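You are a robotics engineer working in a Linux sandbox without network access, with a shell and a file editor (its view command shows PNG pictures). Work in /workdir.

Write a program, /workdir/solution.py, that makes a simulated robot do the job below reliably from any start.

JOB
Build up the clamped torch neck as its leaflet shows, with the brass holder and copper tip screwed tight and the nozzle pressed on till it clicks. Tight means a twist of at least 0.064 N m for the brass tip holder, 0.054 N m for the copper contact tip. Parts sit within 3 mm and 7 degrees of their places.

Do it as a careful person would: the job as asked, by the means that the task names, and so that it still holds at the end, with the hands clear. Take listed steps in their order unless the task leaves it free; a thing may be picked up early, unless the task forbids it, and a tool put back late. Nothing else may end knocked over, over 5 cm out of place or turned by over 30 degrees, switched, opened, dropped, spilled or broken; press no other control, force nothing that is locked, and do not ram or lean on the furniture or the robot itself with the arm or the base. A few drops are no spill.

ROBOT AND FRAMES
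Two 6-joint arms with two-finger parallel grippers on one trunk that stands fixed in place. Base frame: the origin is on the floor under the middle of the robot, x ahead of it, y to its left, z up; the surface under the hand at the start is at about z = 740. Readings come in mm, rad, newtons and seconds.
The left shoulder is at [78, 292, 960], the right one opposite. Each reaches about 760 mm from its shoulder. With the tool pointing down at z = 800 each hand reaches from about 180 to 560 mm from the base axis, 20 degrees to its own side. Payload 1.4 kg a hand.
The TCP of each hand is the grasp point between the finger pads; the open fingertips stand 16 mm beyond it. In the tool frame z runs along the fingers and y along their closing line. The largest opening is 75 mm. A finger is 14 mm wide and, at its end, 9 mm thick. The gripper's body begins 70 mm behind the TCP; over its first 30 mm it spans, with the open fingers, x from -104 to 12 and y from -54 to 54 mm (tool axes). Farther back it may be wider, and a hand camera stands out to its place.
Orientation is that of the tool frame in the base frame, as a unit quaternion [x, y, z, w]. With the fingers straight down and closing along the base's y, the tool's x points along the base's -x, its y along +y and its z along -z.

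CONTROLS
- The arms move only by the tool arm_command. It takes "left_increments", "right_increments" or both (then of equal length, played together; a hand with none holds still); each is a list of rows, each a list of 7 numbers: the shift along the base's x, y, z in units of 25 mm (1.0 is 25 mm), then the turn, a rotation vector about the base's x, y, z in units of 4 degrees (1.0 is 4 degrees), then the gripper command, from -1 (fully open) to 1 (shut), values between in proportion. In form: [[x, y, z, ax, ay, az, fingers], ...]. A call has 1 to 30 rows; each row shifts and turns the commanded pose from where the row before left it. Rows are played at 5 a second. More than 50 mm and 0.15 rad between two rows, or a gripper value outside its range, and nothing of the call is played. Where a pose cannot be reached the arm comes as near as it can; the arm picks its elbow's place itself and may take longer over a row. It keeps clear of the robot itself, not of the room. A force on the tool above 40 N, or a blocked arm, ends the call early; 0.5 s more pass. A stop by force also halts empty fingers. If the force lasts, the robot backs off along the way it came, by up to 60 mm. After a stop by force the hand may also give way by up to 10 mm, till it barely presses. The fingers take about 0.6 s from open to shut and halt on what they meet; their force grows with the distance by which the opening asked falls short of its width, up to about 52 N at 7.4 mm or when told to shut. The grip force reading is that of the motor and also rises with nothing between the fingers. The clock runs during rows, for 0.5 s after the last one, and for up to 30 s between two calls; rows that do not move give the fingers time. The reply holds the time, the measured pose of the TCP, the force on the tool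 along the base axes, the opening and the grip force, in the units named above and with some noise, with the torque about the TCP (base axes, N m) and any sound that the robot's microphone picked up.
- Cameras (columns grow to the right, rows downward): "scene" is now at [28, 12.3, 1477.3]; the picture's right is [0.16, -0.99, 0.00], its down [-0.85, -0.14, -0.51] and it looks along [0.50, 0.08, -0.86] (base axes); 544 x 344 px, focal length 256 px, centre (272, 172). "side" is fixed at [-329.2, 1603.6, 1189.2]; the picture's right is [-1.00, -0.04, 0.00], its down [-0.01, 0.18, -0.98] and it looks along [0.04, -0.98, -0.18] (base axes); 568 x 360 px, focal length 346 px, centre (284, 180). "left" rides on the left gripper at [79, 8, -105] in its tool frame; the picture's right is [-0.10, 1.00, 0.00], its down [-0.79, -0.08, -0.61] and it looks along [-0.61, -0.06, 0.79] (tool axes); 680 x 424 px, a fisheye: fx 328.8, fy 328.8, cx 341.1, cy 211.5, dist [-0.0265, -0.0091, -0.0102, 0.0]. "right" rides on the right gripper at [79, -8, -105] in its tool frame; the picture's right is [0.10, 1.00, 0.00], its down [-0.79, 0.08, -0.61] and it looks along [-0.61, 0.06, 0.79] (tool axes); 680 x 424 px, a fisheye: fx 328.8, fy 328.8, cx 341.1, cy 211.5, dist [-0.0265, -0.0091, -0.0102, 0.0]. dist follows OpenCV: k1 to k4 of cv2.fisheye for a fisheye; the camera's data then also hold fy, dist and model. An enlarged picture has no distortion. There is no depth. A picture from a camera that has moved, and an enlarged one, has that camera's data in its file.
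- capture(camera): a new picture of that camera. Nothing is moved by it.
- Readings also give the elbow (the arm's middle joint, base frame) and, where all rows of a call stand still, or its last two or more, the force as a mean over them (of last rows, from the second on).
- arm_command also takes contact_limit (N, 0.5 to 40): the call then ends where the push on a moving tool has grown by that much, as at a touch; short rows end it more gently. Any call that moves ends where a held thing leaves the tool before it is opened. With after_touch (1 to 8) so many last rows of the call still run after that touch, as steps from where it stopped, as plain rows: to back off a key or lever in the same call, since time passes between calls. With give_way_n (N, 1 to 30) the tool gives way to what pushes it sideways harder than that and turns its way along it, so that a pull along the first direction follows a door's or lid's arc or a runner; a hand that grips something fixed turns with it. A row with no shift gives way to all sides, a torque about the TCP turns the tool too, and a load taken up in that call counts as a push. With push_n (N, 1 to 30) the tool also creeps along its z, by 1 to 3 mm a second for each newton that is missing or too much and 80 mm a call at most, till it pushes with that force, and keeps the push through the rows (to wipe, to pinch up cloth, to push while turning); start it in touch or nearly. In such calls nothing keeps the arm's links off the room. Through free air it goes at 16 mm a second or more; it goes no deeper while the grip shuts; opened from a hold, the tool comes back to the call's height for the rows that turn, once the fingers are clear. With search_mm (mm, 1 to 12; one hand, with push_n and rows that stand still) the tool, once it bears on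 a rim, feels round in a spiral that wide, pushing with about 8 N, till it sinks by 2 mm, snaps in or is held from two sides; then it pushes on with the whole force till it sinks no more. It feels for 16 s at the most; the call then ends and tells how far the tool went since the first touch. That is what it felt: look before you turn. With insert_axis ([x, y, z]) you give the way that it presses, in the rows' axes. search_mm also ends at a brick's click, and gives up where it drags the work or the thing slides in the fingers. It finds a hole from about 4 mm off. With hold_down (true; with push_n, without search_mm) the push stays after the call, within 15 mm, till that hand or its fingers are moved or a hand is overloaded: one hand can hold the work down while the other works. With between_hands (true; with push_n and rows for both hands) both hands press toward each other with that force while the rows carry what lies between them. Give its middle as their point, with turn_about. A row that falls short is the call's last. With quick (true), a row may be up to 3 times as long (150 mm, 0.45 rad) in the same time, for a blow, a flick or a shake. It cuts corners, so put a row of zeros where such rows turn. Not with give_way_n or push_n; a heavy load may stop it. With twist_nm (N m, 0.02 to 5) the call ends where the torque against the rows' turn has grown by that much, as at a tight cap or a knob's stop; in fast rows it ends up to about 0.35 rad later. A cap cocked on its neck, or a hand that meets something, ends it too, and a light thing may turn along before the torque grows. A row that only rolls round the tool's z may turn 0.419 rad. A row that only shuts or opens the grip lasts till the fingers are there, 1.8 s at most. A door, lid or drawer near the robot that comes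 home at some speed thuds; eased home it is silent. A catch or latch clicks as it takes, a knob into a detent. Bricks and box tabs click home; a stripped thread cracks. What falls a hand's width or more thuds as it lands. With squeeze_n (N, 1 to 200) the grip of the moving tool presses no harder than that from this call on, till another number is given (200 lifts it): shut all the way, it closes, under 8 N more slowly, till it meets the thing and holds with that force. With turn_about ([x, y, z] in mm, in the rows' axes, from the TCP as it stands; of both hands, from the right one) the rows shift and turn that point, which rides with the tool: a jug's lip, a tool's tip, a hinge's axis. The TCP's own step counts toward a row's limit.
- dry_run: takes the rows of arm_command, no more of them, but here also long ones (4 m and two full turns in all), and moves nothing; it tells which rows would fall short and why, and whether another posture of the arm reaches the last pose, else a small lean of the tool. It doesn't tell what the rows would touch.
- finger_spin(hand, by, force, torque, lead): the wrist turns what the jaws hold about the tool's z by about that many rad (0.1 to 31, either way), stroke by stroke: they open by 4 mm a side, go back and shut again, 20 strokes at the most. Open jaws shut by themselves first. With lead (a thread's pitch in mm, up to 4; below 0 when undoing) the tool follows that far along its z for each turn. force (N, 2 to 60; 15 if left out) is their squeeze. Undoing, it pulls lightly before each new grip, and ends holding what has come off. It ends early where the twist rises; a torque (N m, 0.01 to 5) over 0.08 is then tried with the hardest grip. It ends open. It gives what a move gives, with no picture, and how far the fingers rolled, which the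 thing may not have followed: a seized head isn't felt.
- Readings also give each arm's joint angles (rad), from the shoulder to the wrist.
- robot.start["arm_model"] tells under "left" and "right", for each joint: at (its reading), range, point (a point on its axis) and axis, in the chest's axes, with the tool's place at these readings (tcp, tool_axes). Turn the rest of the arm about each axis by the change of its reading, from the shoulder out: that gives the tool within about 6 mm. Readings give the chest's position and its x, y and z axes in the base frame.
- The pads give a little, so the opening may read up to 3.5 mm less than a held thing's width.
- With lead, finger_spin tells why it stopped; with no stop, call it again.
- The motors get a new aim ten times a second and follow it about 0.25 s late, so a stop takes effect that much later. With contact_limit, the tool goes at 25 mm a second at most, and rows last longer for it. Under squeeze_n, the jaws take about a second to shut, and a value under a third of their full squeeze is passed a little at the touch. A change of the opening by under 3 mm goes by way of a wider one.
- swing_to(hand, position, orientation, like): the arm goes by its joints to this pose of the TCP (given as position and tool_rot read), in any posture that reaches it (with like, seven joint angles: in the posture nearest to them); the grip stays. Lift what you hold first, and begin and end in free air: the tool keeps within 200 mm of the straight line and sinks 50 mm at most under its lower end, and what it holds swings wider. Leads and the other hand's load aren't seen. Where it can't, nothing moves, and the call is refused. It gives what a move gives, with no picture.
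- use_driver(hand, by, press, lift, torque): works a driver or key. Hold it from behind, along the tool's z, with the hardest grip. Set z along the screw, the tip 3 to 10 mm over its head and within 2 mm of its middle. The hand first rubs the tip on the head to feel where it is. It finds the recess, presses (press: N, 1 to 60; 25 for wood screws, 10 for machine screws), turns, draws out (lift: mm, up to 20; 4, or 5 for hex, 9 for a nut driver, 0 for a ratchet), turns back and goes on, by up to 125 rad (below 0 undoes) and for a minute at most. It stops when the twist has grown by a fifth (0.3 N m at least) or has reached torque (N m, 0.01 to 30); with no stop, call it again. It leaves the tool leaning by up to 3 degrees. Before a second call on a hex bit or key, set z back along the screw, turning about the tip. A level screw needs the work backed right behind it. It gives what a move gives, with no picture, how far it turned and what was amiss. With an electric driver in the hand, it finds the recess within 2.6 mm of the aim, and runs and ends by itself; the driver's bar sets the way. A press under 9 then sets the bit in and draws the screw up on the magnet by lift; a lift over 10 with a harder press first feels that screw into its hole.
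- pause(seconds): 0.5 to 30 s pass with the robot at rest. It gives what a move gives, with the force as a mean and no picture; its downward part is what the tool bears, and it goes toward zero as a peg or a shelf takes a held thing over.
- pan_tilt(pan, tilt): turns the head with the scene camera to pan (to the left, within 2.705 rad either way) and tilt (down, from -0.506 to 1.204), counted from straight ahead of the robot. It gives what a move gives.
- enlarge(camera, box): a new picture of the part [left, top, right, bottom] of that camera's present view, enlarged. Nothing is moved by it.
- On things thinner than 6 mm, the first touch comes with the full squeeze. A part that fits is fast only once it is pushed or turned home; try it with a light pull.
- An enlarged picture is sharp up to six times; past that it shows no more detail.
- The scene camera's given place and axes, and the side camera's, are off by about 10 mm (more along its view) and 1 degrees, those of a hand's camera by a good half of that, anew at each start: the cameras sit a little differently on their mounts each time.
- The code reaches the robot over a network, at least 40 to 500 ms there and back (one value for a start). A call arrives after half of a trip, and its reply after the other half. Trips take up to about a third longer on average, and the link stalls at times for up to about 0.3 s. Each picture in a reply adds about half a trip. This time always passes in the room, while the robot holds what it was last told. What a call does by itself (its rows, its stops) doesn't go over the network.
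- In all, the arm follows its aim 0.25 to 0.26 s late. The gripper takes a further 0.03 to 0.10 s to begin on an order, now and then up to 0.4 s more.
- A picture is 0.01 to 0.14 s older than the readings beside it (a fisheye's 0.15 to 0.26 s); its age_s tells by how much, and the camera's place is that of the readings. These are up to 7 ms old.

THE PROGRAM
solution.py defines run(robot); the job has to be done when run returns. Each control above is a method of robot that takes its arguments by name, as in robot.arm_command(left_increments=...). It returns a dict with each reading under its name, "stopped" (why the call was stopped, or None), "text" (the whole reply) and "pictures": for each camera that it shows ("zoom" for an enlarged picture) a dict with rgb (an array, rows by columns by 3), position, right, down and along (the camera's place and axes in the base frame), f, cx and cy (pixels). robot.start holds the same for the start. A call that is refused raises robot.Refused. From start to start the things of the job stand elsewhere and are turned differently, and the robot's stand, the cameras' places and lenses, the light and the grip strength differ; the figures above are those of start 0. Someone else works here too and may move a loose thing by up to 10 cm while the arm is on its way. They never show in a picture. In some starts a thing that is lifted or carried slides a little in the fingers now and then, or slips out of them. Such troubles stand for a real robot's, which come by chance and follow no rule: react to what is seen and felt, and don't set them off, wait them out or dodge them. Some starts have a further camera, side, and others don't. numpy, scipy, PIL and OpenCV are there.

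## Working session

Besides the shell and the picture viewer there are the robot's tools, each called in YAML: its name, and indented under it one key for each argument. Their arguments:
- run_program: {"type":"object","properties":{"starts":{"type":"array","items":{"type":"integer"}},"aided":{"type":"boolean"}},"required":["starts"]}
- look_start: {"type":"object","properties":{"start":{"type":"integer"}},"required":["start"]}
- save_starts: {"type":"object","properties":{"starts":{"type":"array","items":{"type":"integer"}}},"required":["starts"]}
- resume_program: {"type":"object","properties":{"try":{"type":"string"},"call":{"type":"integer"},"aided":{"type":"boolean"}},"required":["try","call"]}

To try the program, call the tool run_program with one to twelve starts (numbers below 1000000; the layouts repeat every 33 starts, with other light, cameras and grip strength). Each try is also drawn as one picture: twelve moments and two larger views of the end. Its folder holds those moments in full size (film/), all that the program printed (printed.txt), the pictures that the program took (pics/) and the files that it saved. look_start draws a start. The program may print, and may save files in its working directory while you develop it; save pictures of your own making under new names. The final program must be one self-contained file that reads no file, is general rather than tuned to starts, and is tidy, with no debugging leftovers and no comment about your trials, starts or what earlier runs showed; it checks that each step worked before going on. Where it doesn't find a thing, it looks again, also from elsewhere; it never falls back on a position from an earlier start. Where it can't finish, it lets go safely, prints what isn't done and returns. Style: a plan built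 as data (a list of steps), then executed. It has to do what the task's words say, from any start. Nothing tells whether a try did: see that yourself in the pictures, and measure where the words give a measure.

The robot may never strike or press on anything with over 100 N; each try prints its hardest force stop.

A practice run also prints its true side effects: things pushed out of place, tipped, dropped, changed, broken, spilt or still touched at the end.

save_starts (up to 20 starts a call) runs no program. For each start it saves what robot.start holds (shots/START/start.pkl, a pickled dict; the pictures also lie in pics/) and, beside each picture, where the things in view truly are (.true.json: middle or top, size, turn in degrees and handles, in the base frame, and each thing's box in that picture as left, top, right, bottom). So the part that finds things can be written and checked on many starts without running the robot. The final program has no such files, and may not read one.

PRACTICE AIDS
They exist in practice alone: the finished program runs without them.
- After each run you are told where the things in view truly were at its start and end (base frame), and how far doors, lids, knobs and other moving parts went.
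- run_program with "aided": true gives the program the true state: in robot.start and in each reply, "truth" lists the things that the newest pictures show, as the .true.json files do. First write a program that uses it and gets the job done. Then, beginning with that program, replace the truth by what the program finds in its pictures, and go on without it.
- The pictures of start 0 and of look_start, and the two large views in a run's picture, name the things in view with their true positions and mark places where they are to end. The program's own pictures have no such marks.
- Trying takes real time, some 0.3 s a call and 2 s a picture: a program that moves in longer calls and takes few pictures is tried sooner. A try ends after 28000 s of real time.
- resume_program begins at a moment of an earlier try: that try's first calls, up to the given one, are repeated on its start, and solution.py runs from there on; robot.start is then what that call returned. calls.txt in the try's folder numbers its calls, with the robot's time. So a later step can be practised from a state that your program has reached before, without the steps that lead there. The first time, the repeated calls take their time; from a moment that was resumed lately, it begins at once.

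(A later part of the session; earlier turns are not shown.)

```bash
cd /workdir; cat src/f_arm.py; cat t33.py; cat t10.py; cat t21.py; cat t30.py
```

```text
# ---------------------------------------------------------------- one arm with its hand and camera

RAISED = np.array([0.0, 0.0, 0.9, 1.5, 1.57, 0.0])
WIDE_OPEN, FULL_SQUEEZE = 75.0, 60.0
CROWDED = 12.0      # how much of its margins an arm may use up


def quaternion_matrix(quaternion):
    x, y, z, w = unit(quaternion)
    cross = np.array([[0, -z, y], [z, 0, -x], [-y, x, 0]])
    return np.eye(3) + 2 * w * cross + 2 * cross @ cross


class Link:
    """The robot's controls, keeping the newest readings and the sounds heard."""

    def __init__(self, robot):
        self.robot, self.readings, self.heard = robot, dict(robot.start), ""

    def call(self, control, **arguments):
        try:
            reply = getattr(self.robot, control)(**arguments)
        except self.robot.Refused as refusal:
            raise Trouble(f"{control} was refused: {refusal}") from None
        self.readings.update(reply)
        self.heard += "".join(line for line in reply["text"].splitlines() if line.startswith("heard"))
        return reply


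class Arm:
    """Moves the point between the fingers to true poses, and takes pictures whose true poses are known."""

    def __init__(self, link, side, bench):
        self.link, self.side, self.bench, self.chain = link, side, bench, Chain(side)
        self.lens = link.readings["pictures"][side]
        self.mount = inverse(self.motor_pose) @ camera_pose(self.lens)
        self.fingers = frame()          # the fingers' true frame in the tool frame, as the camera sees them
        self.slack = 0.0                # which side of its play the shoulder is on, -1 to 1
        self.shift = np.zeros(3)        # what the last look added to the learnt link errors
        self.asked = self.motor_pose    # where the motors come to rest under the last command, if nothing hinders them
        self.opening = WIDE_OPEN        # the opening asked for
        self.sightings, self.uncertainty, self.calibrated = [], None, False
        self.load, self.hold = None, None   # the part in the hand and its pose in the fingers' frame
        self.steady, self.random = False, np.random.default_rng(0)

    def read(self, name):
        return np.array(self.link.readings[f"{self.side}_{name}"], float)

    @property
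    def q(self):
        return np.delete(self.read("joint angles"), 2)

    @property
    def gap(self):
        return float(self.read("finger_gap"))

    @property
    def motor_pose(self):
        return frame(self.read("position"), quaternion_matrix(self.read("tool_rot")))

    @property
    def correction(self):
        return frame(self.shift) @ self.chain.correction(self.q, self.slack)

    @property
    def pose(self):
        return self.correction @ self.motor_pose @ self.fingers

    @property
    def camera(self):
        return self.correction @ self.motor_pose @ self.mount

    @property
    def aim(self):
        """The true pose that the hand is meant to have."""
        return self.correction @ self.asked @ self.fingers

    def solve(self, pose, slack=0.0, rounds=4):
        return self.chain.solve(frame(-self.shift) @ pose @ inverse(self.fingers), slack, rounds)

    def reach(self, *poses):
        return min(headroom(self.solve(pose, rounds=1)[0]) for pose in poses)

    def outward(self, point):
        return heading(point - self.chain.shoulder)

    def spheres(self, q, carried):
        """Spheres that fill the forearm at these joint angles, and where those that ride on the hand are then."""
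        frames = self.chain.frames(q, self.chain.errors)
        return (np.c_[np.linspace(frames[2][:3, 3], frames[3][:3, 3], 5), np.full(5, 50)],
                placed(carried, frame(self.shift) @ frames[6] @ self.fingers))

    def crowding(self, pose):
        """By how much the arm, with its hand at a pose, is too near the back row or its forearm too near anything."""
        forearm, hand = self.spheres(self.solve(pose, rounds=1)[0], hand_spheres(30, self.chain.sign))
        return max(self.bench.intrusion(np.vstack([forearm, hand])), 20 - self.bench.clearance(forearm))

    # -- moving

    def rows(self, aims):
        steps = [difference(b, a) for a, b in zip([self.asked] + aims, aims)]
        grip = float(np.clip(1 - 2 * self.opening / WIDE_OPEN, -1, 1))
        return [[*map(float, step[:3] / 25), *map(float, step[3:] / (4 * DEG)), grip] for step in steps]

    def play(self, aims, trim=0.0, **options):
        """Sends the motors through these poses, a row each; trim is how much of the final miss to make up for."""
        rows, shoulder = self.rows(aims), [self.q[0]] + [self.chain.joints(aim)[0] for aim in aims[:-1]]
        self.steady = False
        for first in range(0, len(rows), 30):
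            reply = self.link.call("arm_command", **{f"{self.side}_increments": rows[first:first + 30]}, **options)
            if reply["stopped"] or "out of reach" in reply["text"]:
                self.asked = self.motor_pose
                raise Trouble(f"the {self.side} arm stopped short: {reply['stopped'] or 'out of reach'}")
        for turn in np.diff(shoulder + [self.q[0]]):
            self.slack = float(np.clip(self.slack + turn / SHOULDER_PLAY, -1, 1))
        self.asked = nudged(aims[-1], trim * difference(self.motor_pose, aims[-1]))

    def rehearse(self, aims):
        """What the robot says to these motor poses, without moving."""
        rows = self.rows(aims[::-1][::-(-len(aims) // 30)][::-1])
        return self.link.call("dry_run", **{f"{self.side}_increments": rows})["text"]

    def aims(self, poses):
        """The motor poses that take the hand through these true poses."""
        aims, slack, shoulder = [], self.slack, self.q[0]
        for pose in poses:
            turn = self.solve(pose, slack)[0][0] - shoulder
            slack, shoulder = float(np.clip(slack + turn / SHOULDER_PLAY, -1, 1)), shoulder + turn
            aims.append(self.solve(pose, slack)[1])
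        return aims

    def straight(self, goal, step):
        start = self.aim
        way = difference(goal, start)
        count = int(max(np.linalg.norm(way[:3]) / step, np.linalg.norm(way[3:]) / 0.1)) + 1
        return [nudged(start, way * k / count) for k in range(1, count + 1)]

    def follow(self, poses, trim=0.0):
        self.play(self.aims(poses), trim)

    def line(self, goal, step=12.0, trim=0.0):
        self.follow(self.straight(goal, step), trim)

    def settle(self, goal, step, tolerance=0.9):
        """Goes to a pose and nudges the hand till the readings put it there, or till it bears on something."""
        free, before = self.read("force")[2], np.inf
        for _ in range(4):
            self.line(goal, step, trim=0.5)
            miss = difference(self.pose, goal)[:3]
            if miss[2] > max(0.5, 0.75 * before) and self.read("force")[2] > free + 5:
                return self.line(raised(goal, miss[2]), step)
            if np.linalg.norm(miss) < tolerance:
                return
            before = miss[2]

    def touch_down(self, pose, depth, press):
        """Lowers the hand, to at most depth below a pose, till something bears it, and stays press mm below there."""
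        for height in np.arange(self.aim[2, 3] - pose[2, 3] - 1.5, -depth, -1.5):
            self.line(raised(pose, height), 1.5)
            if self.pose[2, 3] - self.aim[2, 3] > 3:
                break
        self.line(raised(pose, self.pose[2, 3] - pose[2, 3] - press), 1.5)

    def withdraw(self, goal):
        """Backs away to a pose; if the arm cannot get there, it lifts the hand in any way that it can."""
        ways = [self.aims(self.straight(pose, 6)) for pose in (goal, raised(self.aim, 40)) if self.reach(pose) > 0]
        ways += [[self.chain.frames(self.q - lift * np.eye(6)[joint])[6] for lift in np.linspace(0.01, 0.1, 9)]
                 for joint in (1, 2)]
        for aims in ways:
            if "fall short" not in self.rehearse(aims):
                return self.play(aims, trim=0.5)

    def push(self, pose, force):
        """Aims the soft joints past a pose by just so much that the hand, held there, pushes with this force."""
        q = self.solve(pose)[0]
        self.play([self.chain.frames(q + self.chain.give(q, force))[6]] * 2)

    def open(self, opening):
        self.opening, self.load = min(opening, WIDE_OPEN), None
        self.play([self.asked] * 2)

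    def shut(self, squeeze):
        self.opening = 0.0
        self.play([self.asked] * 3, squeeze_n=squeeze)

    def holds(self, part):
        least, most = part.span(self.hold if self.load is part else frame())
        return least - 4.5 < self.gap < most + 1.5

    def joint_path(self, corners):
        path = []
        for a, b in zip([self.q] + corners, corners):
            way = b - a
            turn = abs(way[[0, 4, 5]]).sum() + abs(way[1:4].sum())
            count = int(max(abs(way).max() / 0.09, abs(way[:3]).sum() / 0.065, turn / 0.135)) + 1
            path += [a + way * k / count for k in range(1, count + 1)]
        return path

    def risk(self, path, margin):
        """How much closer than its ends allow, or than the margin, a path brings forearm, hand and load to things."""
        carried = hand_spheres(max(self.gap, self.opening), self.chain.sign)
        if self.load is not None:
            carried = np.vstack([carried, placed(self.load.spheres(), self.hold)])
        room, depth = [], []
        for q in [self.q] + path:
            body = np.vstack(self.spheres(q, carried))
            room.append(self.bench.clearance(body))
            depth.append(self.bench.intrusion(body))
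        rank = np.arange(len(room))
        wanted = np.minimum(margin, np.minimum(room[0] + 2 * rank, room[-1] + 2 * rank[::-1]))
        return max((wanted - room).max(), max(depth) - max(depth[0], depth[-1]))

    def ways(self, end):
        """Ways to six joint angles, as lists of corners, the plainest first."""
        ends, ways = (self.q, end), [[end]]
        detours = [[q - lift * np.array([0, 1, 0, -0.6, 0, 0]) for q in ends] for lift in (0.12, 0.25, 0.45)]
        detours += [[self.chain.joints(raised(backed(self.chain.frames(q)[6], back), up)) for q in ends]
                    for back, up in ((0, 50), (50, 0), (0, 110), (50, 80), (0, 180))]
        for first, last in detours:
            ways += [[first, end], [last, end], [first, last, end]]
        scatter = [0, -0.2, 0, 0, 0, 0], [0, 0.2, 0.2, 0.25, 0.15, 0.2]
        ways += [[q + self.random.normal(*scatter) for q in ends] + [end] for _ in range(30)]
        furthest_back = min(-0.35, self.q[1], end[1])
        return [way for way in ways if all(headroom(q) >= 0 and q[1] >= furthest_back for q in way)]

    def travel(self, goal, margin=24.0):
        """Goes to a pose, or to six joint angles, by a way that is clear of everything known and of the robot."""
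        end = self.solve(goal)[0] if np.ndim(goal) == 2 else goal
        for share in (1.0, 0.55):
            for path in map(self.joint_path, self.ways(end)):
                if self.risk(path, margin * share) < 1.0:
                    aims = [self.chain.frames(q)[6] for q in path]
                    verdict = self.rehearse(aims)
                    if "fall short" not in verdict:
                        self.play(aims, trim=0.5)
                        return
                    if "no clear posture" in verdict:
                        raise NoWay(f"the {self.side} arm would meet the robot's body")
        raise NoWay(f"there is no clear way for the {self.side} arm")

    def rise(self):
        """From where it starts, lifts the arm out of the head's view; it never swings outwards past straight ahead."""
        q = self.q
        corners = [np.r_[q[0], min(q[1], 0.1), 1.55, RAISED[3:5], q[5]], np.r_[q[0], RAISED[1:5], q[5]],
                   np.r_[min(q[0], 0), RAISED[1:]]]
        self.play([self.chain.frames(q)[6] for q in self.joint_path(corners)])

    def rest(self):
        if abs(self.q - RAISED)[1:].max() > 0.1:
            self.travel(RAISED)

    # -- looking

    def look(self, points, margin, neck=True):
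        """An enlarged picture round these points, with the fingers and the known things as blockers."""
        if not self.steady:
            self.link.call("pause", seconds=0.5)
        self.steady, camera = True, self.camera
        local = carry(inverse(camera), points)
        aside = np.linalg.norm(local[:, :2], axis=1, keepdims=True)
        angle = np.minimum(np.arctan2(aside, local[:, 2:]), 1.3)
        bent = angle * (1 + sum(k * angle ** (2 * n + 2) for n, k in enumerate(self.lens["dist"])))
        pixels = [self.lens["cx"], self.lens["cy"]] + self.lens["f"] * bent * local[:, :2] / aside
        size = np.array(self.lens["rgb"].shape[1::-1])
        pad = margin * self.lens["f"] / np.linalg.norm(local.mean(0))
        side = np.minimum(np.maximum(np.ptp(pixels, axis=0) + 2 * pad, size / 6), size)
        corner = np.clip((pixels.min(0) + pixels.max(0) - side) / 2, 0, size - side)
        box = [int(n) for n in (*corner, *(corner + side))]
        picture = self.link.call("enlarge", camera=self.side, box=box)["pictures"]["zoom"]
        held = [] if self.load is None else [(self.load.shape, self.pose @ self.hold)]
        return View(picture, camera, self.bench.scenery(neck) + [(Fingers(self.gap), self.pose)] + held)

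    def find_fingers(self):
        """Measures where the fingertips are from the camera; gives whether they were seen."""
        view = self.look(carry(self.pose, [[0, s * (self.gap / 2 + 8), z] for s in (1, -1) for z in (16, -25)]), 14)
        view.blockers = []
        fit = locate(view, Fingers(self.gap), self.pose, spread(6, 0.3), 14)
        if fit.score > 0.6:
            self.fingers = self.fingers @ inverse(self.pose) @ fit.pose
        return fit.score > 0.6

    def learn(self, view, fit):
        """Takes in a sighting of the neck and solves for the link errors anew."""
        noise = np.linalg.inv(fit.information + np.linalg.inv(spread(50, 30))) + spread(0.45, 0.18)
        on_tool = self.mount @ inverse(view.pose) @ fit.pose
        self.sightings.append((self.q - [SHOULDER_PLAY * self.slack, 0, 0, 0, 0, 0], on_tool, np.linalg.inv(noise)))
        chain, stiffness = self.chain, np.diag(self.chain.doubt.ravel() ** -2.0)
        for attempt in range(4):
            normal, pull = stiffness.copy(), -stiffness @ chain.errors.ravel()
            for q, seen_on_tool, weight in self.sightings:
                seen = chain.frames(q, chain.errors)[6] @ seen_on_tool
                miss, slopes = difference(self.bench.neck, seen), chain.slopes(q, seen[:3, 3])
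                weight = weight / (1 + (miss @ weight @ miss / 15 if attempt > 1 else 0))
                normal, pull = normal + slopes.T @ weight @ slopes, pull + slopes.T @ weight @ miss
            chain.errors = chain.errors + np.linalg.solve(normal, pull).reshape(7, 6)
        self.uncertainty = np.linalg.inv(normal)
        self.shift = self.shift + self.bench.top - (self.correction @ self.motor_pose @ on_tool)[:3, 3]
"""Map of where a resting part can be fetched: . direct, r relay, p push, # nothing"""
from dbg import *
import sys,time
link,job,n=load(sys.argv[1],None);b=job.bench;part=b.parts[int(sys.argv[2])]
print([(a.side,a.calibrated) for a in job.arms],b.top)
for p in b.parts: p.letdowns=[];p.tried=[]
for a in job.arms: a.shift=np.zeros(3)
part.mounted=False
for x,y in eval(sys.argv[3]):
    m=carry(b.neck,[x,y,0]);R=np.eye(3);m[2]=b.floor(m,R)+part.depth(R);part.pose=part.about(m,R);t=time.time()
    r=plan_fetch(job.arms,part,job.arms)
    print((x,y),m.round(),[round(np.hypot(*(m-a.chain.shoulder)[:2])) for a in job.arms],r and (r[0].side,round(r[1].cost),show(r[1].hand),r[2] and carry(inverse(b.neck),r[2].foot[:3,3]).round()),'%.0fs'%(time.time()-t),flush=True)
from dbg import *
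import time,sys
class L: pass
B=load('benches.pkl',None)[1]
start=pickle.load(open('shots/0/start.pkl','rb'))
class R: pass
R.start=start
def desc(arm,g,part):
    h=inverse(g.foot)@g.hand;lean=np.degrees(np.arctan2(-h[2,0],-h[2,2]));tips=carry(h,FINGERTIP)
    return f"{arm.side[0]} c{g.cost:.0f} l{lean:.0f} lo{tips[:,2].min():.0f} o{g.opening-2*part.radius:.0f} p{purchase(part,h):.0f}"
for n,b in B.items():
    if sys.argv[1:] and str(n) not in sys.argv[1:]: continue
    link=Link(R);arms=[Arm(link,s,b) for s in('left','right')];arms.sort(key=lambda a:np.linalg.norm(b.top-a.chain.shoulder));arms[0].calibrated=True
    print(n,arms[0].side[0],'D%.0f'%np.hypot(*(b.top-arms[0].chain.shoulder)[:2]),end=' ');t=time.time()
    for k in (0,2,4,1,3):
        p=b.parts[k];p.pose=p.about(p.middle(p.pose),p.level(p.pose[:3,:3]));m=p.middle(p.pose);m[2]=b.floor(m,p.pose[:3,:3])+p.depth(p.pose[:3,:3]);p.pose=p.about(m,p.pose[:3,:3])
        try:
            arm,g,place=plan_fetch(arms,p,arms);print('|',desc(arm,g,p),'' if place is None else 'RELAY %s'%show(place.foot),end=' ')
        except Trouble as e: print('|',e,end=' ')
        p.pose=raised(b.neck,p.seat);p.mounted=True
    print('%.1fs'%(time.time()-t))
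"""Planner on parts that have come to rest against things."""
from dbg import *
import time,sys,collections
class L: pass
B=load('benches.pkl',None)[1]
class R: start=pickle.load(open('shots/0/start.pkl','rb'))
rng=np.random.default_rng(int(sys.argv[1]));N=int(sys.argv[2]);kinds=sys.argv[3].split(',')
order=(0,2,4,1,3);stat=collections.defaultdict(list)
def case(b,p,kind):
    r=p.width/2
    if kind=='board':
        side=rng.choice([-1,1]);m=carry(b.board,[rng.uniform(-140,140),side*(28+r+.1),0]);Rr=lying(heading(b.board[:3,0])+rng.choice([0,np.pi]))
    if kind=='plate':
        m=carry(b.neck,[-34.55-(r if r<7.4 else np.sqrt(r*r-(r-7.4)**2))-.1,rng.uniform(-150,15),0]);Rr=lying(heading(b.neck[:3,1])+rng.choice([0,np.pi]))
    if kind=='end':
        m=carry(b.neck,[rng.uniform(-30,20),24.6+r+.1,0]);Rr=lying(heading(b.neck[:3,0])+rng.choice([0,np.pi]))
    if kind=='on':
        m=carry(b.neck,[rng.uniform(-28,10),rng.uniform(-60,15),0]);Rr=lying(rng.uniform(0,7)) if rng.random()<.7 else np.eye(3)
    if kind=='any':
        m=carry(b.neck,[rng.uniform(-230,20),rng.uniform(-230,200),0]);Rr=lying(rng.uniform(0,7)) if rng.random()<.7 else np.eye(3)
    m[2]=b.floor(m,Rr)+p.depth(Rr);return p.about(m,Rr)
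for it in range(N):
    n=rng.choice(list(B));b=copy.copy(B[n]);b.parts=[copy.copy(p) for p in b.parts];k=order[it%5];kind=kinds[it//5%len(kinds)]
    link=Link(R);arms=[Arm(link,s,b) for s in('left','right')];arms.sort(key=lambda a:np.linalg.norm(b.top-a.chain.shoulder));arms[0].calibrated=True
    for j in order[:order.index(k)]: b.parts[j].pose=raised(b.neck,b.parts[j].seat);b.parts[j].mounted=True
    p=b.parts[k];p.letdowns=[]
    while True:
        pose=case(b,p,kind);sp=placed(p.spheres(),pose)
        if (b.distances(carry(pose,p.skin(.5)+[0,0,0]),[p.shape])).min()>-3.5 and (b.distances(sp[:,:3],[p.shape])-sp[:,3]).min()>-3.6: break
    p.pose=pose;t=time.time();loc=carry(inverse(b.neck),p.middle(pose))[:2].round()
    try:
        r=plan_fetch(arms,p,arms)
        if r:
            arm,g,place=r;h=inverse(g.hand)@g.foot
            res='direct' if place is None else 'ends' if abs(h[1,2])>.7 else 'relay'
        else:
            arm,start,shift=plan_push(arms,p);m=p.middle(pose)+shift;m[2]=b.floor(m,pose[:3,:3])+p.depth(pose[:3,:3]);p.pose=p.about(m,pose[:3,:3])
            res='PUSH+' if plan_fetch(arms,p,arms) else 'PUSH-';print(res,shift@b.neck[:3,:3],show(start))
    except Trouble as e:
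        res='NONE';save('/tmp/none_%s_%d.pkl'%(sys.argv[1],it),link,b,arms,k,pose)
    stat[kind,p.name[-6:]].append(res)
    if res[0] in 'NP' or time.time()-t>25: print(it,'L%d'%n,kind,p.name[-6:],loc,'tilt %.0f'%(tilt_of(pose)/DEG),res,'%.0fs'%(time.time()-t),flush=True)
for k in stat: print(k,dict(collections.Counter(stat[k])))
"""Where hands stopped on lying or low grips: heights of candidate points of the hand."""
from dbg import *
import re
def pose(p,zx,zy,yaw):
    z=np.array([np.radians(zx),np.radians(zy),0]);z[2]=-np.sqrt(1-z@z);h=np.array([np.cos(yaw*DEG),np.sin(yaw*DEG),0]);h[2]=-(h@z)/z[2];x=unit(h)
    return frame(p,np.c_[x,np.cross(z,x),z])
num=r'[-\d.e]+'
def arr(s): return np.array([float(x) for x in re.findall(num,s)])
W={'ring':29,'tip':10,'holder':13.86,'nozzle':27,'diffuser':20}
rows=[]
for f in sorted(glob.glob('runs/04[1-9]_*/log.txt')+glob.glob('runs/05*/log.txt')):
    last=None
    for l in open(f):
        m=re.search(r' plan (.*?) ([lr]) c(\S+) l(\S+) lo(\S+) o(\S+) p(\S+) \[(.*?)\] z\[(.*?)\] yaw (\S+)',l)
        if m: last=m;continue
        m=re.search(r'settled \[(.*?)\] F \[(.*?)\]',l)
        if m and last:
            name=last[1].split()[-1];T=pose(arr(last[8]),*arr(last[9]),float(last[10]));gap=W[name]+float(last[6]);miss=arr(m[1]);F=arr(m[2])
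            S=hand_spheres(gap,1 if last[2]=='r' else -1);P=placed(S,T);d=P[:,2]-P[:,3]-740
            if d.min()<6: rows.append((miss[2],f[5:16],name,last[4],np.degrees(np.arcsin(T[2,1])),np.degrees(np.arcsin(T[2,0])),d[:8].min(),d[8:72].min(),d[72:80].min(),d[80:].min(),F[2]))
            last=None
print(len(rows))
for r in sorted(rows,reverse=True)[:60]: print('%.1f %s %8s l%s roll %4.0f pitch %4.0f | tip %.1f mid %.1f base %.1f body %.1f F %.1f'%r)
```

```bash
cd /workdir; cat src/a_geometry.py; grep -n "class Fingers" -A32 src/b_shapes.py; cat solution.py; cat runs/053_*/printed.txt | head -40
```

```text
"""Builds up the clamped torch neck: insulator ring, tip holder, gas diffuser, contact tip and nozzle.

The head camera finds the neck and the parts by fitting their outlines. Each arm learns its own errors from looks at
the neck, measures how a part lies in its fingers, and feels it into place. The steps are listed in PLAN, at the end.
"""
import math
from contextlib import suppress
from dataclasses import dataclass, field
from itertools import product

import cv2
import numpy as np
from scipy.spatial import cKDTree

UP = np.array([0.0, 0.0, 1.0])
DEG = np.pi / 180


# ---------------------------------------------------------------- geometry (mm, rad; poses are 4 x 4)

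def unit(v):
    v = np.asarray(v, float)
    return v / np.linalg.norm(v, axis=-1, keepdims=True)


def rotation(vector):
    x, y, z = map(float, vector)
    angle = math.hypot(x, y, z) or 1.0
    s, c = math.sin(angle) / angle, 2 * (math.sin(angle / 2) / angle) ** 2
    return np.array([[1 - c * (y * y + z * z), c * x * y - s * z, c * x * z + s * y],
                     [c * x * y + s * z, 1 - c * (x * x + z * z), c * y * z - s * x],
                     [c * x * z - s * y, c * y * z + s * x, 1 - c * (x * x + y * y)]])


def rotvec(R):
    half = np.array([R[2, 1] - R[1, 2], R[0, 2] - R[2, 0], R[1, 0] - R[0, 1]]) / 2
    if np.trace(R) > 2.99:
        return half * (1 + half @ half / 6)
    return cv2.Rodrigues(np.ascontiguousarray(R))[0].ravel()


def swing(a, b):
    """The shortest rotation that takes direction a to direction b."""
    axis = np.cross(a, b)
    if np.linalg.norm(axis) < 1e-9:
        return np.eye(3) if np.dot(a, b) > 0 else rotation(np.pi * unit(np.cross(a, [1, 2, 3])))
    return rotation(unit(axis) * np.arctan2(np.linalg.norm(axis), np.dot(a, b)))


def frame(p=(0, 0, 0), R=None):
    T = np.eye(4)
    T[:3, 3] = p
    if R is not None:
        T[:3, :3] = R
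    return T


def spun(angle, p=(0, 0, 0)):
    return frame(p, rotation(angle * UP))


def inverse(T):
    return frame(-T[:3, 3] @ T[:3, :3], T[:3, :3].T)


def carry(T, points):
    return np.asarray(points, float) @ T[:3, :3].T + T[:3, 3]


def nudged(T, step):
    """T shifted by step[:3] and turned about its own origin by the rotation vector step[3:]."""
    return frame(T[:3, 3] + step[:3], rotation(step[3:]) @ T[:3, :3])


def difference(T, start):
    """The step that nudges start into T."""
    return np.r_[T[:3, 3] - start[:3, 3], rotvec(T[:3, :3] @ start[:3, :3].T)]


def turned(T, angle, centre, axis=UP):
    R = rotation(np.asarray(axis) * angle)
    return frame(centre - R @ centre, R) @ T


def raised(T, height):
    return frame(height * UP) @ T


def backed(T, distance):
    return T @ frame(-distance * UP)


def spread(shift, turn):
    """The covariance of a pose from standard deviations in mm and degrees."""
    return np.diag(np.r_[np.broadcast_to(shift, 3), np.broadcast_to(turn, 3) * DEG] ** 2)


def tilt_of(T):
    return np.arccos(np.clip(T[2, 2], -1, 1))


def angle_between(A, B):
    return np.arccos(np.clip(((A[:3, :3] * B[:3, :3]).sum() - 1) / 2, -1, 1))


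def heading(v):
    return np.arctan2(v[1], v[0])


def wrapped(angle, period=2 * np.pi):
    return (angle + period / 2) % period - period / 2
106:class Fingers:
107-    """The two fingertips in the tool frame, at a given opening."""
108-    OUTER = (((7, 2.97, 15), (7, 7.82, -12)), ((7, 8.9, -14), (7, 16.36, -32)), ((6.5, 0.3, 16), (6.5, 2.3, 16)))
109-    INNER = (((6, 0, 16), (-4, 0, 16)), ((-6, -0.11, 14.5), (-30, 0.94, -9)))
110-    FACES = np.array([[0, -1, 0], [1, 0, 0], [0, 0, 1], [-0.7, 0, 0.71], [0, 0.96, 0.27], [0, 0, -1]])
111-    LIMITS = np.array([0.3, 7.8, 16.8, 15.4, 7.8, 70])
112-
113-    def __init__(self, gap):
114-        self.half = np.array([0, gap / 2, 0])
115-
116-    def hides(self, points, eye):
117-        return np.any([behind_convex(points * side - self.half, eye * side - self.half, self.FACES, self.LIMITS)
118-                       for side in ([1, 1, 1], [1, -1, 1])], 0)
119-
120-    def edges(self, eye, step):
121-        pairs = []
122-        for side in (1, -1):
123-            lines = self.OUTER + (self.INNER if side * eye[1] < self.half[1] - 3 else ())
124-            pairs += [(np.array(line) + self.half) * [1, side, 1] for line in lines]
125-        return segments(pairs, step, 0.4)
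126-
127-
128-class Plate:
129-    """The clamp's black foot with its white label, in the frame of the neck's top face."""
130-    CENTRE, HALF, THICK = np.array([0, -70, -143.8]), np.array([34.55, 94.6]), 7.4
131-    LABEL, BOLT = np.array([[-33, -51], [-20.25, -51], [-20.25, 51], [-33, 51]]), np.array([25, 84, THICK])
132-    BODY = (((0, -50, -79), (0, -132, -117), 24), ((0, -50, -79), (0, 0, -52), 12),
133-            ((0, -100, -135), (0, -100, -115), 20))     # the torch's handle and its post, as rods
134-    WITH_NECK = BODY + (((0, 0, -52), (0, 0, 0), 15),)
135-
136-    def hides(self, points, eye, rods=BODY):
137-        hidden = np.zeros(len(points), bool)
138-        sight = unit(eye - points)[:, None]
import sys,os; sys.path.insert(0,'/workdir')
import devrun
from devrun import *
def run(robot):
    link,job,S['n']=load('/workdir/runs/052_start111/step3.pkl',robot);S['job']=job
    b=job.bench;arm=next(a for a in job.arms if a.calibrated);arm.steady=False;arm.opening=28.;arm.shift=np.zeros(3)
    sp=hand_spheres(28,arm.chain.sign)
    def touch(hand,tag):
        arm.travel(raised(hand,25));arm.settle(raised(hand,9),4);z=[]
        for h in np.arange(8,-12,-1.):
            arm.line(raised(hand,h),1.0);z.append((arm.pose[2,3]-hand[2,3],arm.pose[2,3]-arm.aim[2,3],arm.read('force')[2]))
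            if z[-1][1]>3.5: break
        z=np.array(z);print(tag,'stop %.1f'%z[-1,0],z[-6:,0].round(1),'F',z[-6:,2].round(0),'pitch now %.1f'%np.degrees(np.arcsin(arm.pose[2,0])))
        arm.line(raised(hand,25),6)
    for pitch,roll in ((-30,0),(0,0),(14,0),(22,0),(30,0),(37,0),(30,15),(14,15),(0,0)):
        best=None
        for spot,yaw in product(b.spots((-60,),(90,)),np.arange(0,360,10)*DEG):
            R=leaning(yaw,-pitch*DEG);R=rotation(roll*DEG*unit([np.cos(yaw),np.sin(yaw),0]))@R
            P=placed(sp,frame(spot,R));hand=frame(spot+UP*(740-(P[:8,2]-P[:8,3]).min()),R);P=placed(sp,hand)
            m=min(arm.reach(hand,raised(hand,25)),.3,((b.distances(P[:,:3])-P[:,3]).min()-5)/40,b.inland(P[:80,:3]).min()/40,(12-arm.crowding(hand))/40)
            if best is None or m>best[0]: best=m,hand,yaw,(P[72:80,2]-P[72:80,3]).min()-740
        if best[0]>0.03: touch(best[1],'table pitch %d roll %d yaw %.0f base %.1f'%(pitch,roll,best[2]/DEG,best[3]))
        else: print('skip',pitch,roll,best[0])
    # slanted edge on the board's far side
    for pitch,d in ((30,12),(30,24),(30,36),(14,10),(22,18)):
        best=None
        for x in (-90,-30,30,90):
            for side in (1,-1):
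                out=side*b.board[:3,1];spot=carry(b.board,[x,0,0])+out*(28+d);R=leaning(heading(-out),-pitch*DEG)
                hand=frame(spot-min(FINGERTIP@R.T,key=lambda t:t[2]),R)
                while (b.distances(placed(sp,hand)[:80,:3])+.8-sp[:80,3]).min()<0: hand=raised(hand,.2)
                P=placed(sp,hand);k=(b.distances(P[:,:3])-P[:,3]).argmin()
                m=min(arm.reach(hand,raised(hand,25)),.3,(12-arm.crowding(hand))/40,(765-hand[2,3]+8)/20,min(to_cylinder(carry(inverse(p.pose),P[:,:3]),p.radius,0,p.length).min() for p in b.parts)/40-.4)
                if best is None or m>best[0]: best=m,hand,x,sp[k],carry(hand,FINGERTIP)[:,2].min()-740
        if best[0]>0.03: touch(best[1],'board pitch %d d %d x %d sphere %s tip height %.1f'%(pitch,d,*best[2:]))
        else: print('skip',pitch,d,best[0])
table pitch -30 roll 0 yaw 0 base 58.8 stop -0.3 [ 1.4  0.6  0.2  0.2 -0.2 -0.3] F [0. 1. 4. 4. 6. 8.] pitch now -30.0
table pitch 0 roll 0 yaw 210 base 63.1 stop -0.0 [ 1.4  1.6  0.6  0.6  0.4 -0. ] F [-0.  2.  2.  4.  5.  6.] pitch now -0.0
table pitch 14 roll 0 yaw 80 base 38.7 stop 0.4 [1.7 1.3 0.9 0.7 0.4 0.4] F [1. 3. 3. 4. 6. 6.] pitch now 14.4
table pitch 22 roll 0 yaw 80 base 23.3 stop 1.2 [2.2 2.1 1.7 1.4 1.2 1.2] F [2. 1. 3. 4. 4. 5.] pitch now 22.2
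table pitch 30 roll 0 yaw 80 base 7.3 stop 3.7 [4.8 4.6 4.1 4.  3.8 3.7] F [2. 1. 2. 2. 4. 4.] pitch now 30.7
table pitch 37 roll 0 yaw 80 base -7.1 stop 7.5 [8.2 8.1 7.8 7.6 7.5 7.5] F [-0.  2.  3.  4.  4.  3.] pitch now 37.8
table pitch 30 roll 15 yaw 90 base 3.7 stop 5.6 [6.6 6.3 6.1 5.8 5.8 5.6] F [2. 1. 3. 5. 4. 5.] pitch now 29.3
table pitch 14 roll 15 yaw 210 base 34.1 stop 0.9 [2.2 1.9 1.9 1.6 1.4 0.9] F [3. 5. 6. 6. 7. 9.] pitch now 14.2
table pitch 0 roll 0 yaw 210 base 63.1 stop -0.3 [ 0.7  0.5  0.2  0.8  0.3 -0.3] F [1. 4. 1. 4. 5. 5.] pitch now -0.0
skip 30 12 -0.05980826653573912
board pitch 30 d 24 x 90 sphere [-20.86  17.4   -4.     3.4 ] tip height 6.2 stop 10.4 [10.5 10.4 10.4] F [13. 14. 13.] pitch now 30.2
board pitch 30 d 36 x 90 sphere [-44.62  22.5  -34.     8.5 ] tip height 4.6 stop 5.6 [8.2 7.9 6.7 6.2 6.3 5.6] F [0. 1. 2. 4. 3. 3.] pitch now 30.4
board pitch 14 d 10 x -90 sphere [-10.93  16.4    7.     2.4 ] tip height 6.1 stop 0.5 [1.6 1.6 1.  0.8 0.5 0.5] F [1. 1. 2. 4. 5. 6.] pitch now 14.0
board pitch 22 d 18 x 90 sphere [-20.86  17.4   -4.     3.4 ] tip height 3.0 stop 9.0 [9.4 9.2 9.2 9. ] F [4. 4. 6. 6.] pitch now 22.3
```

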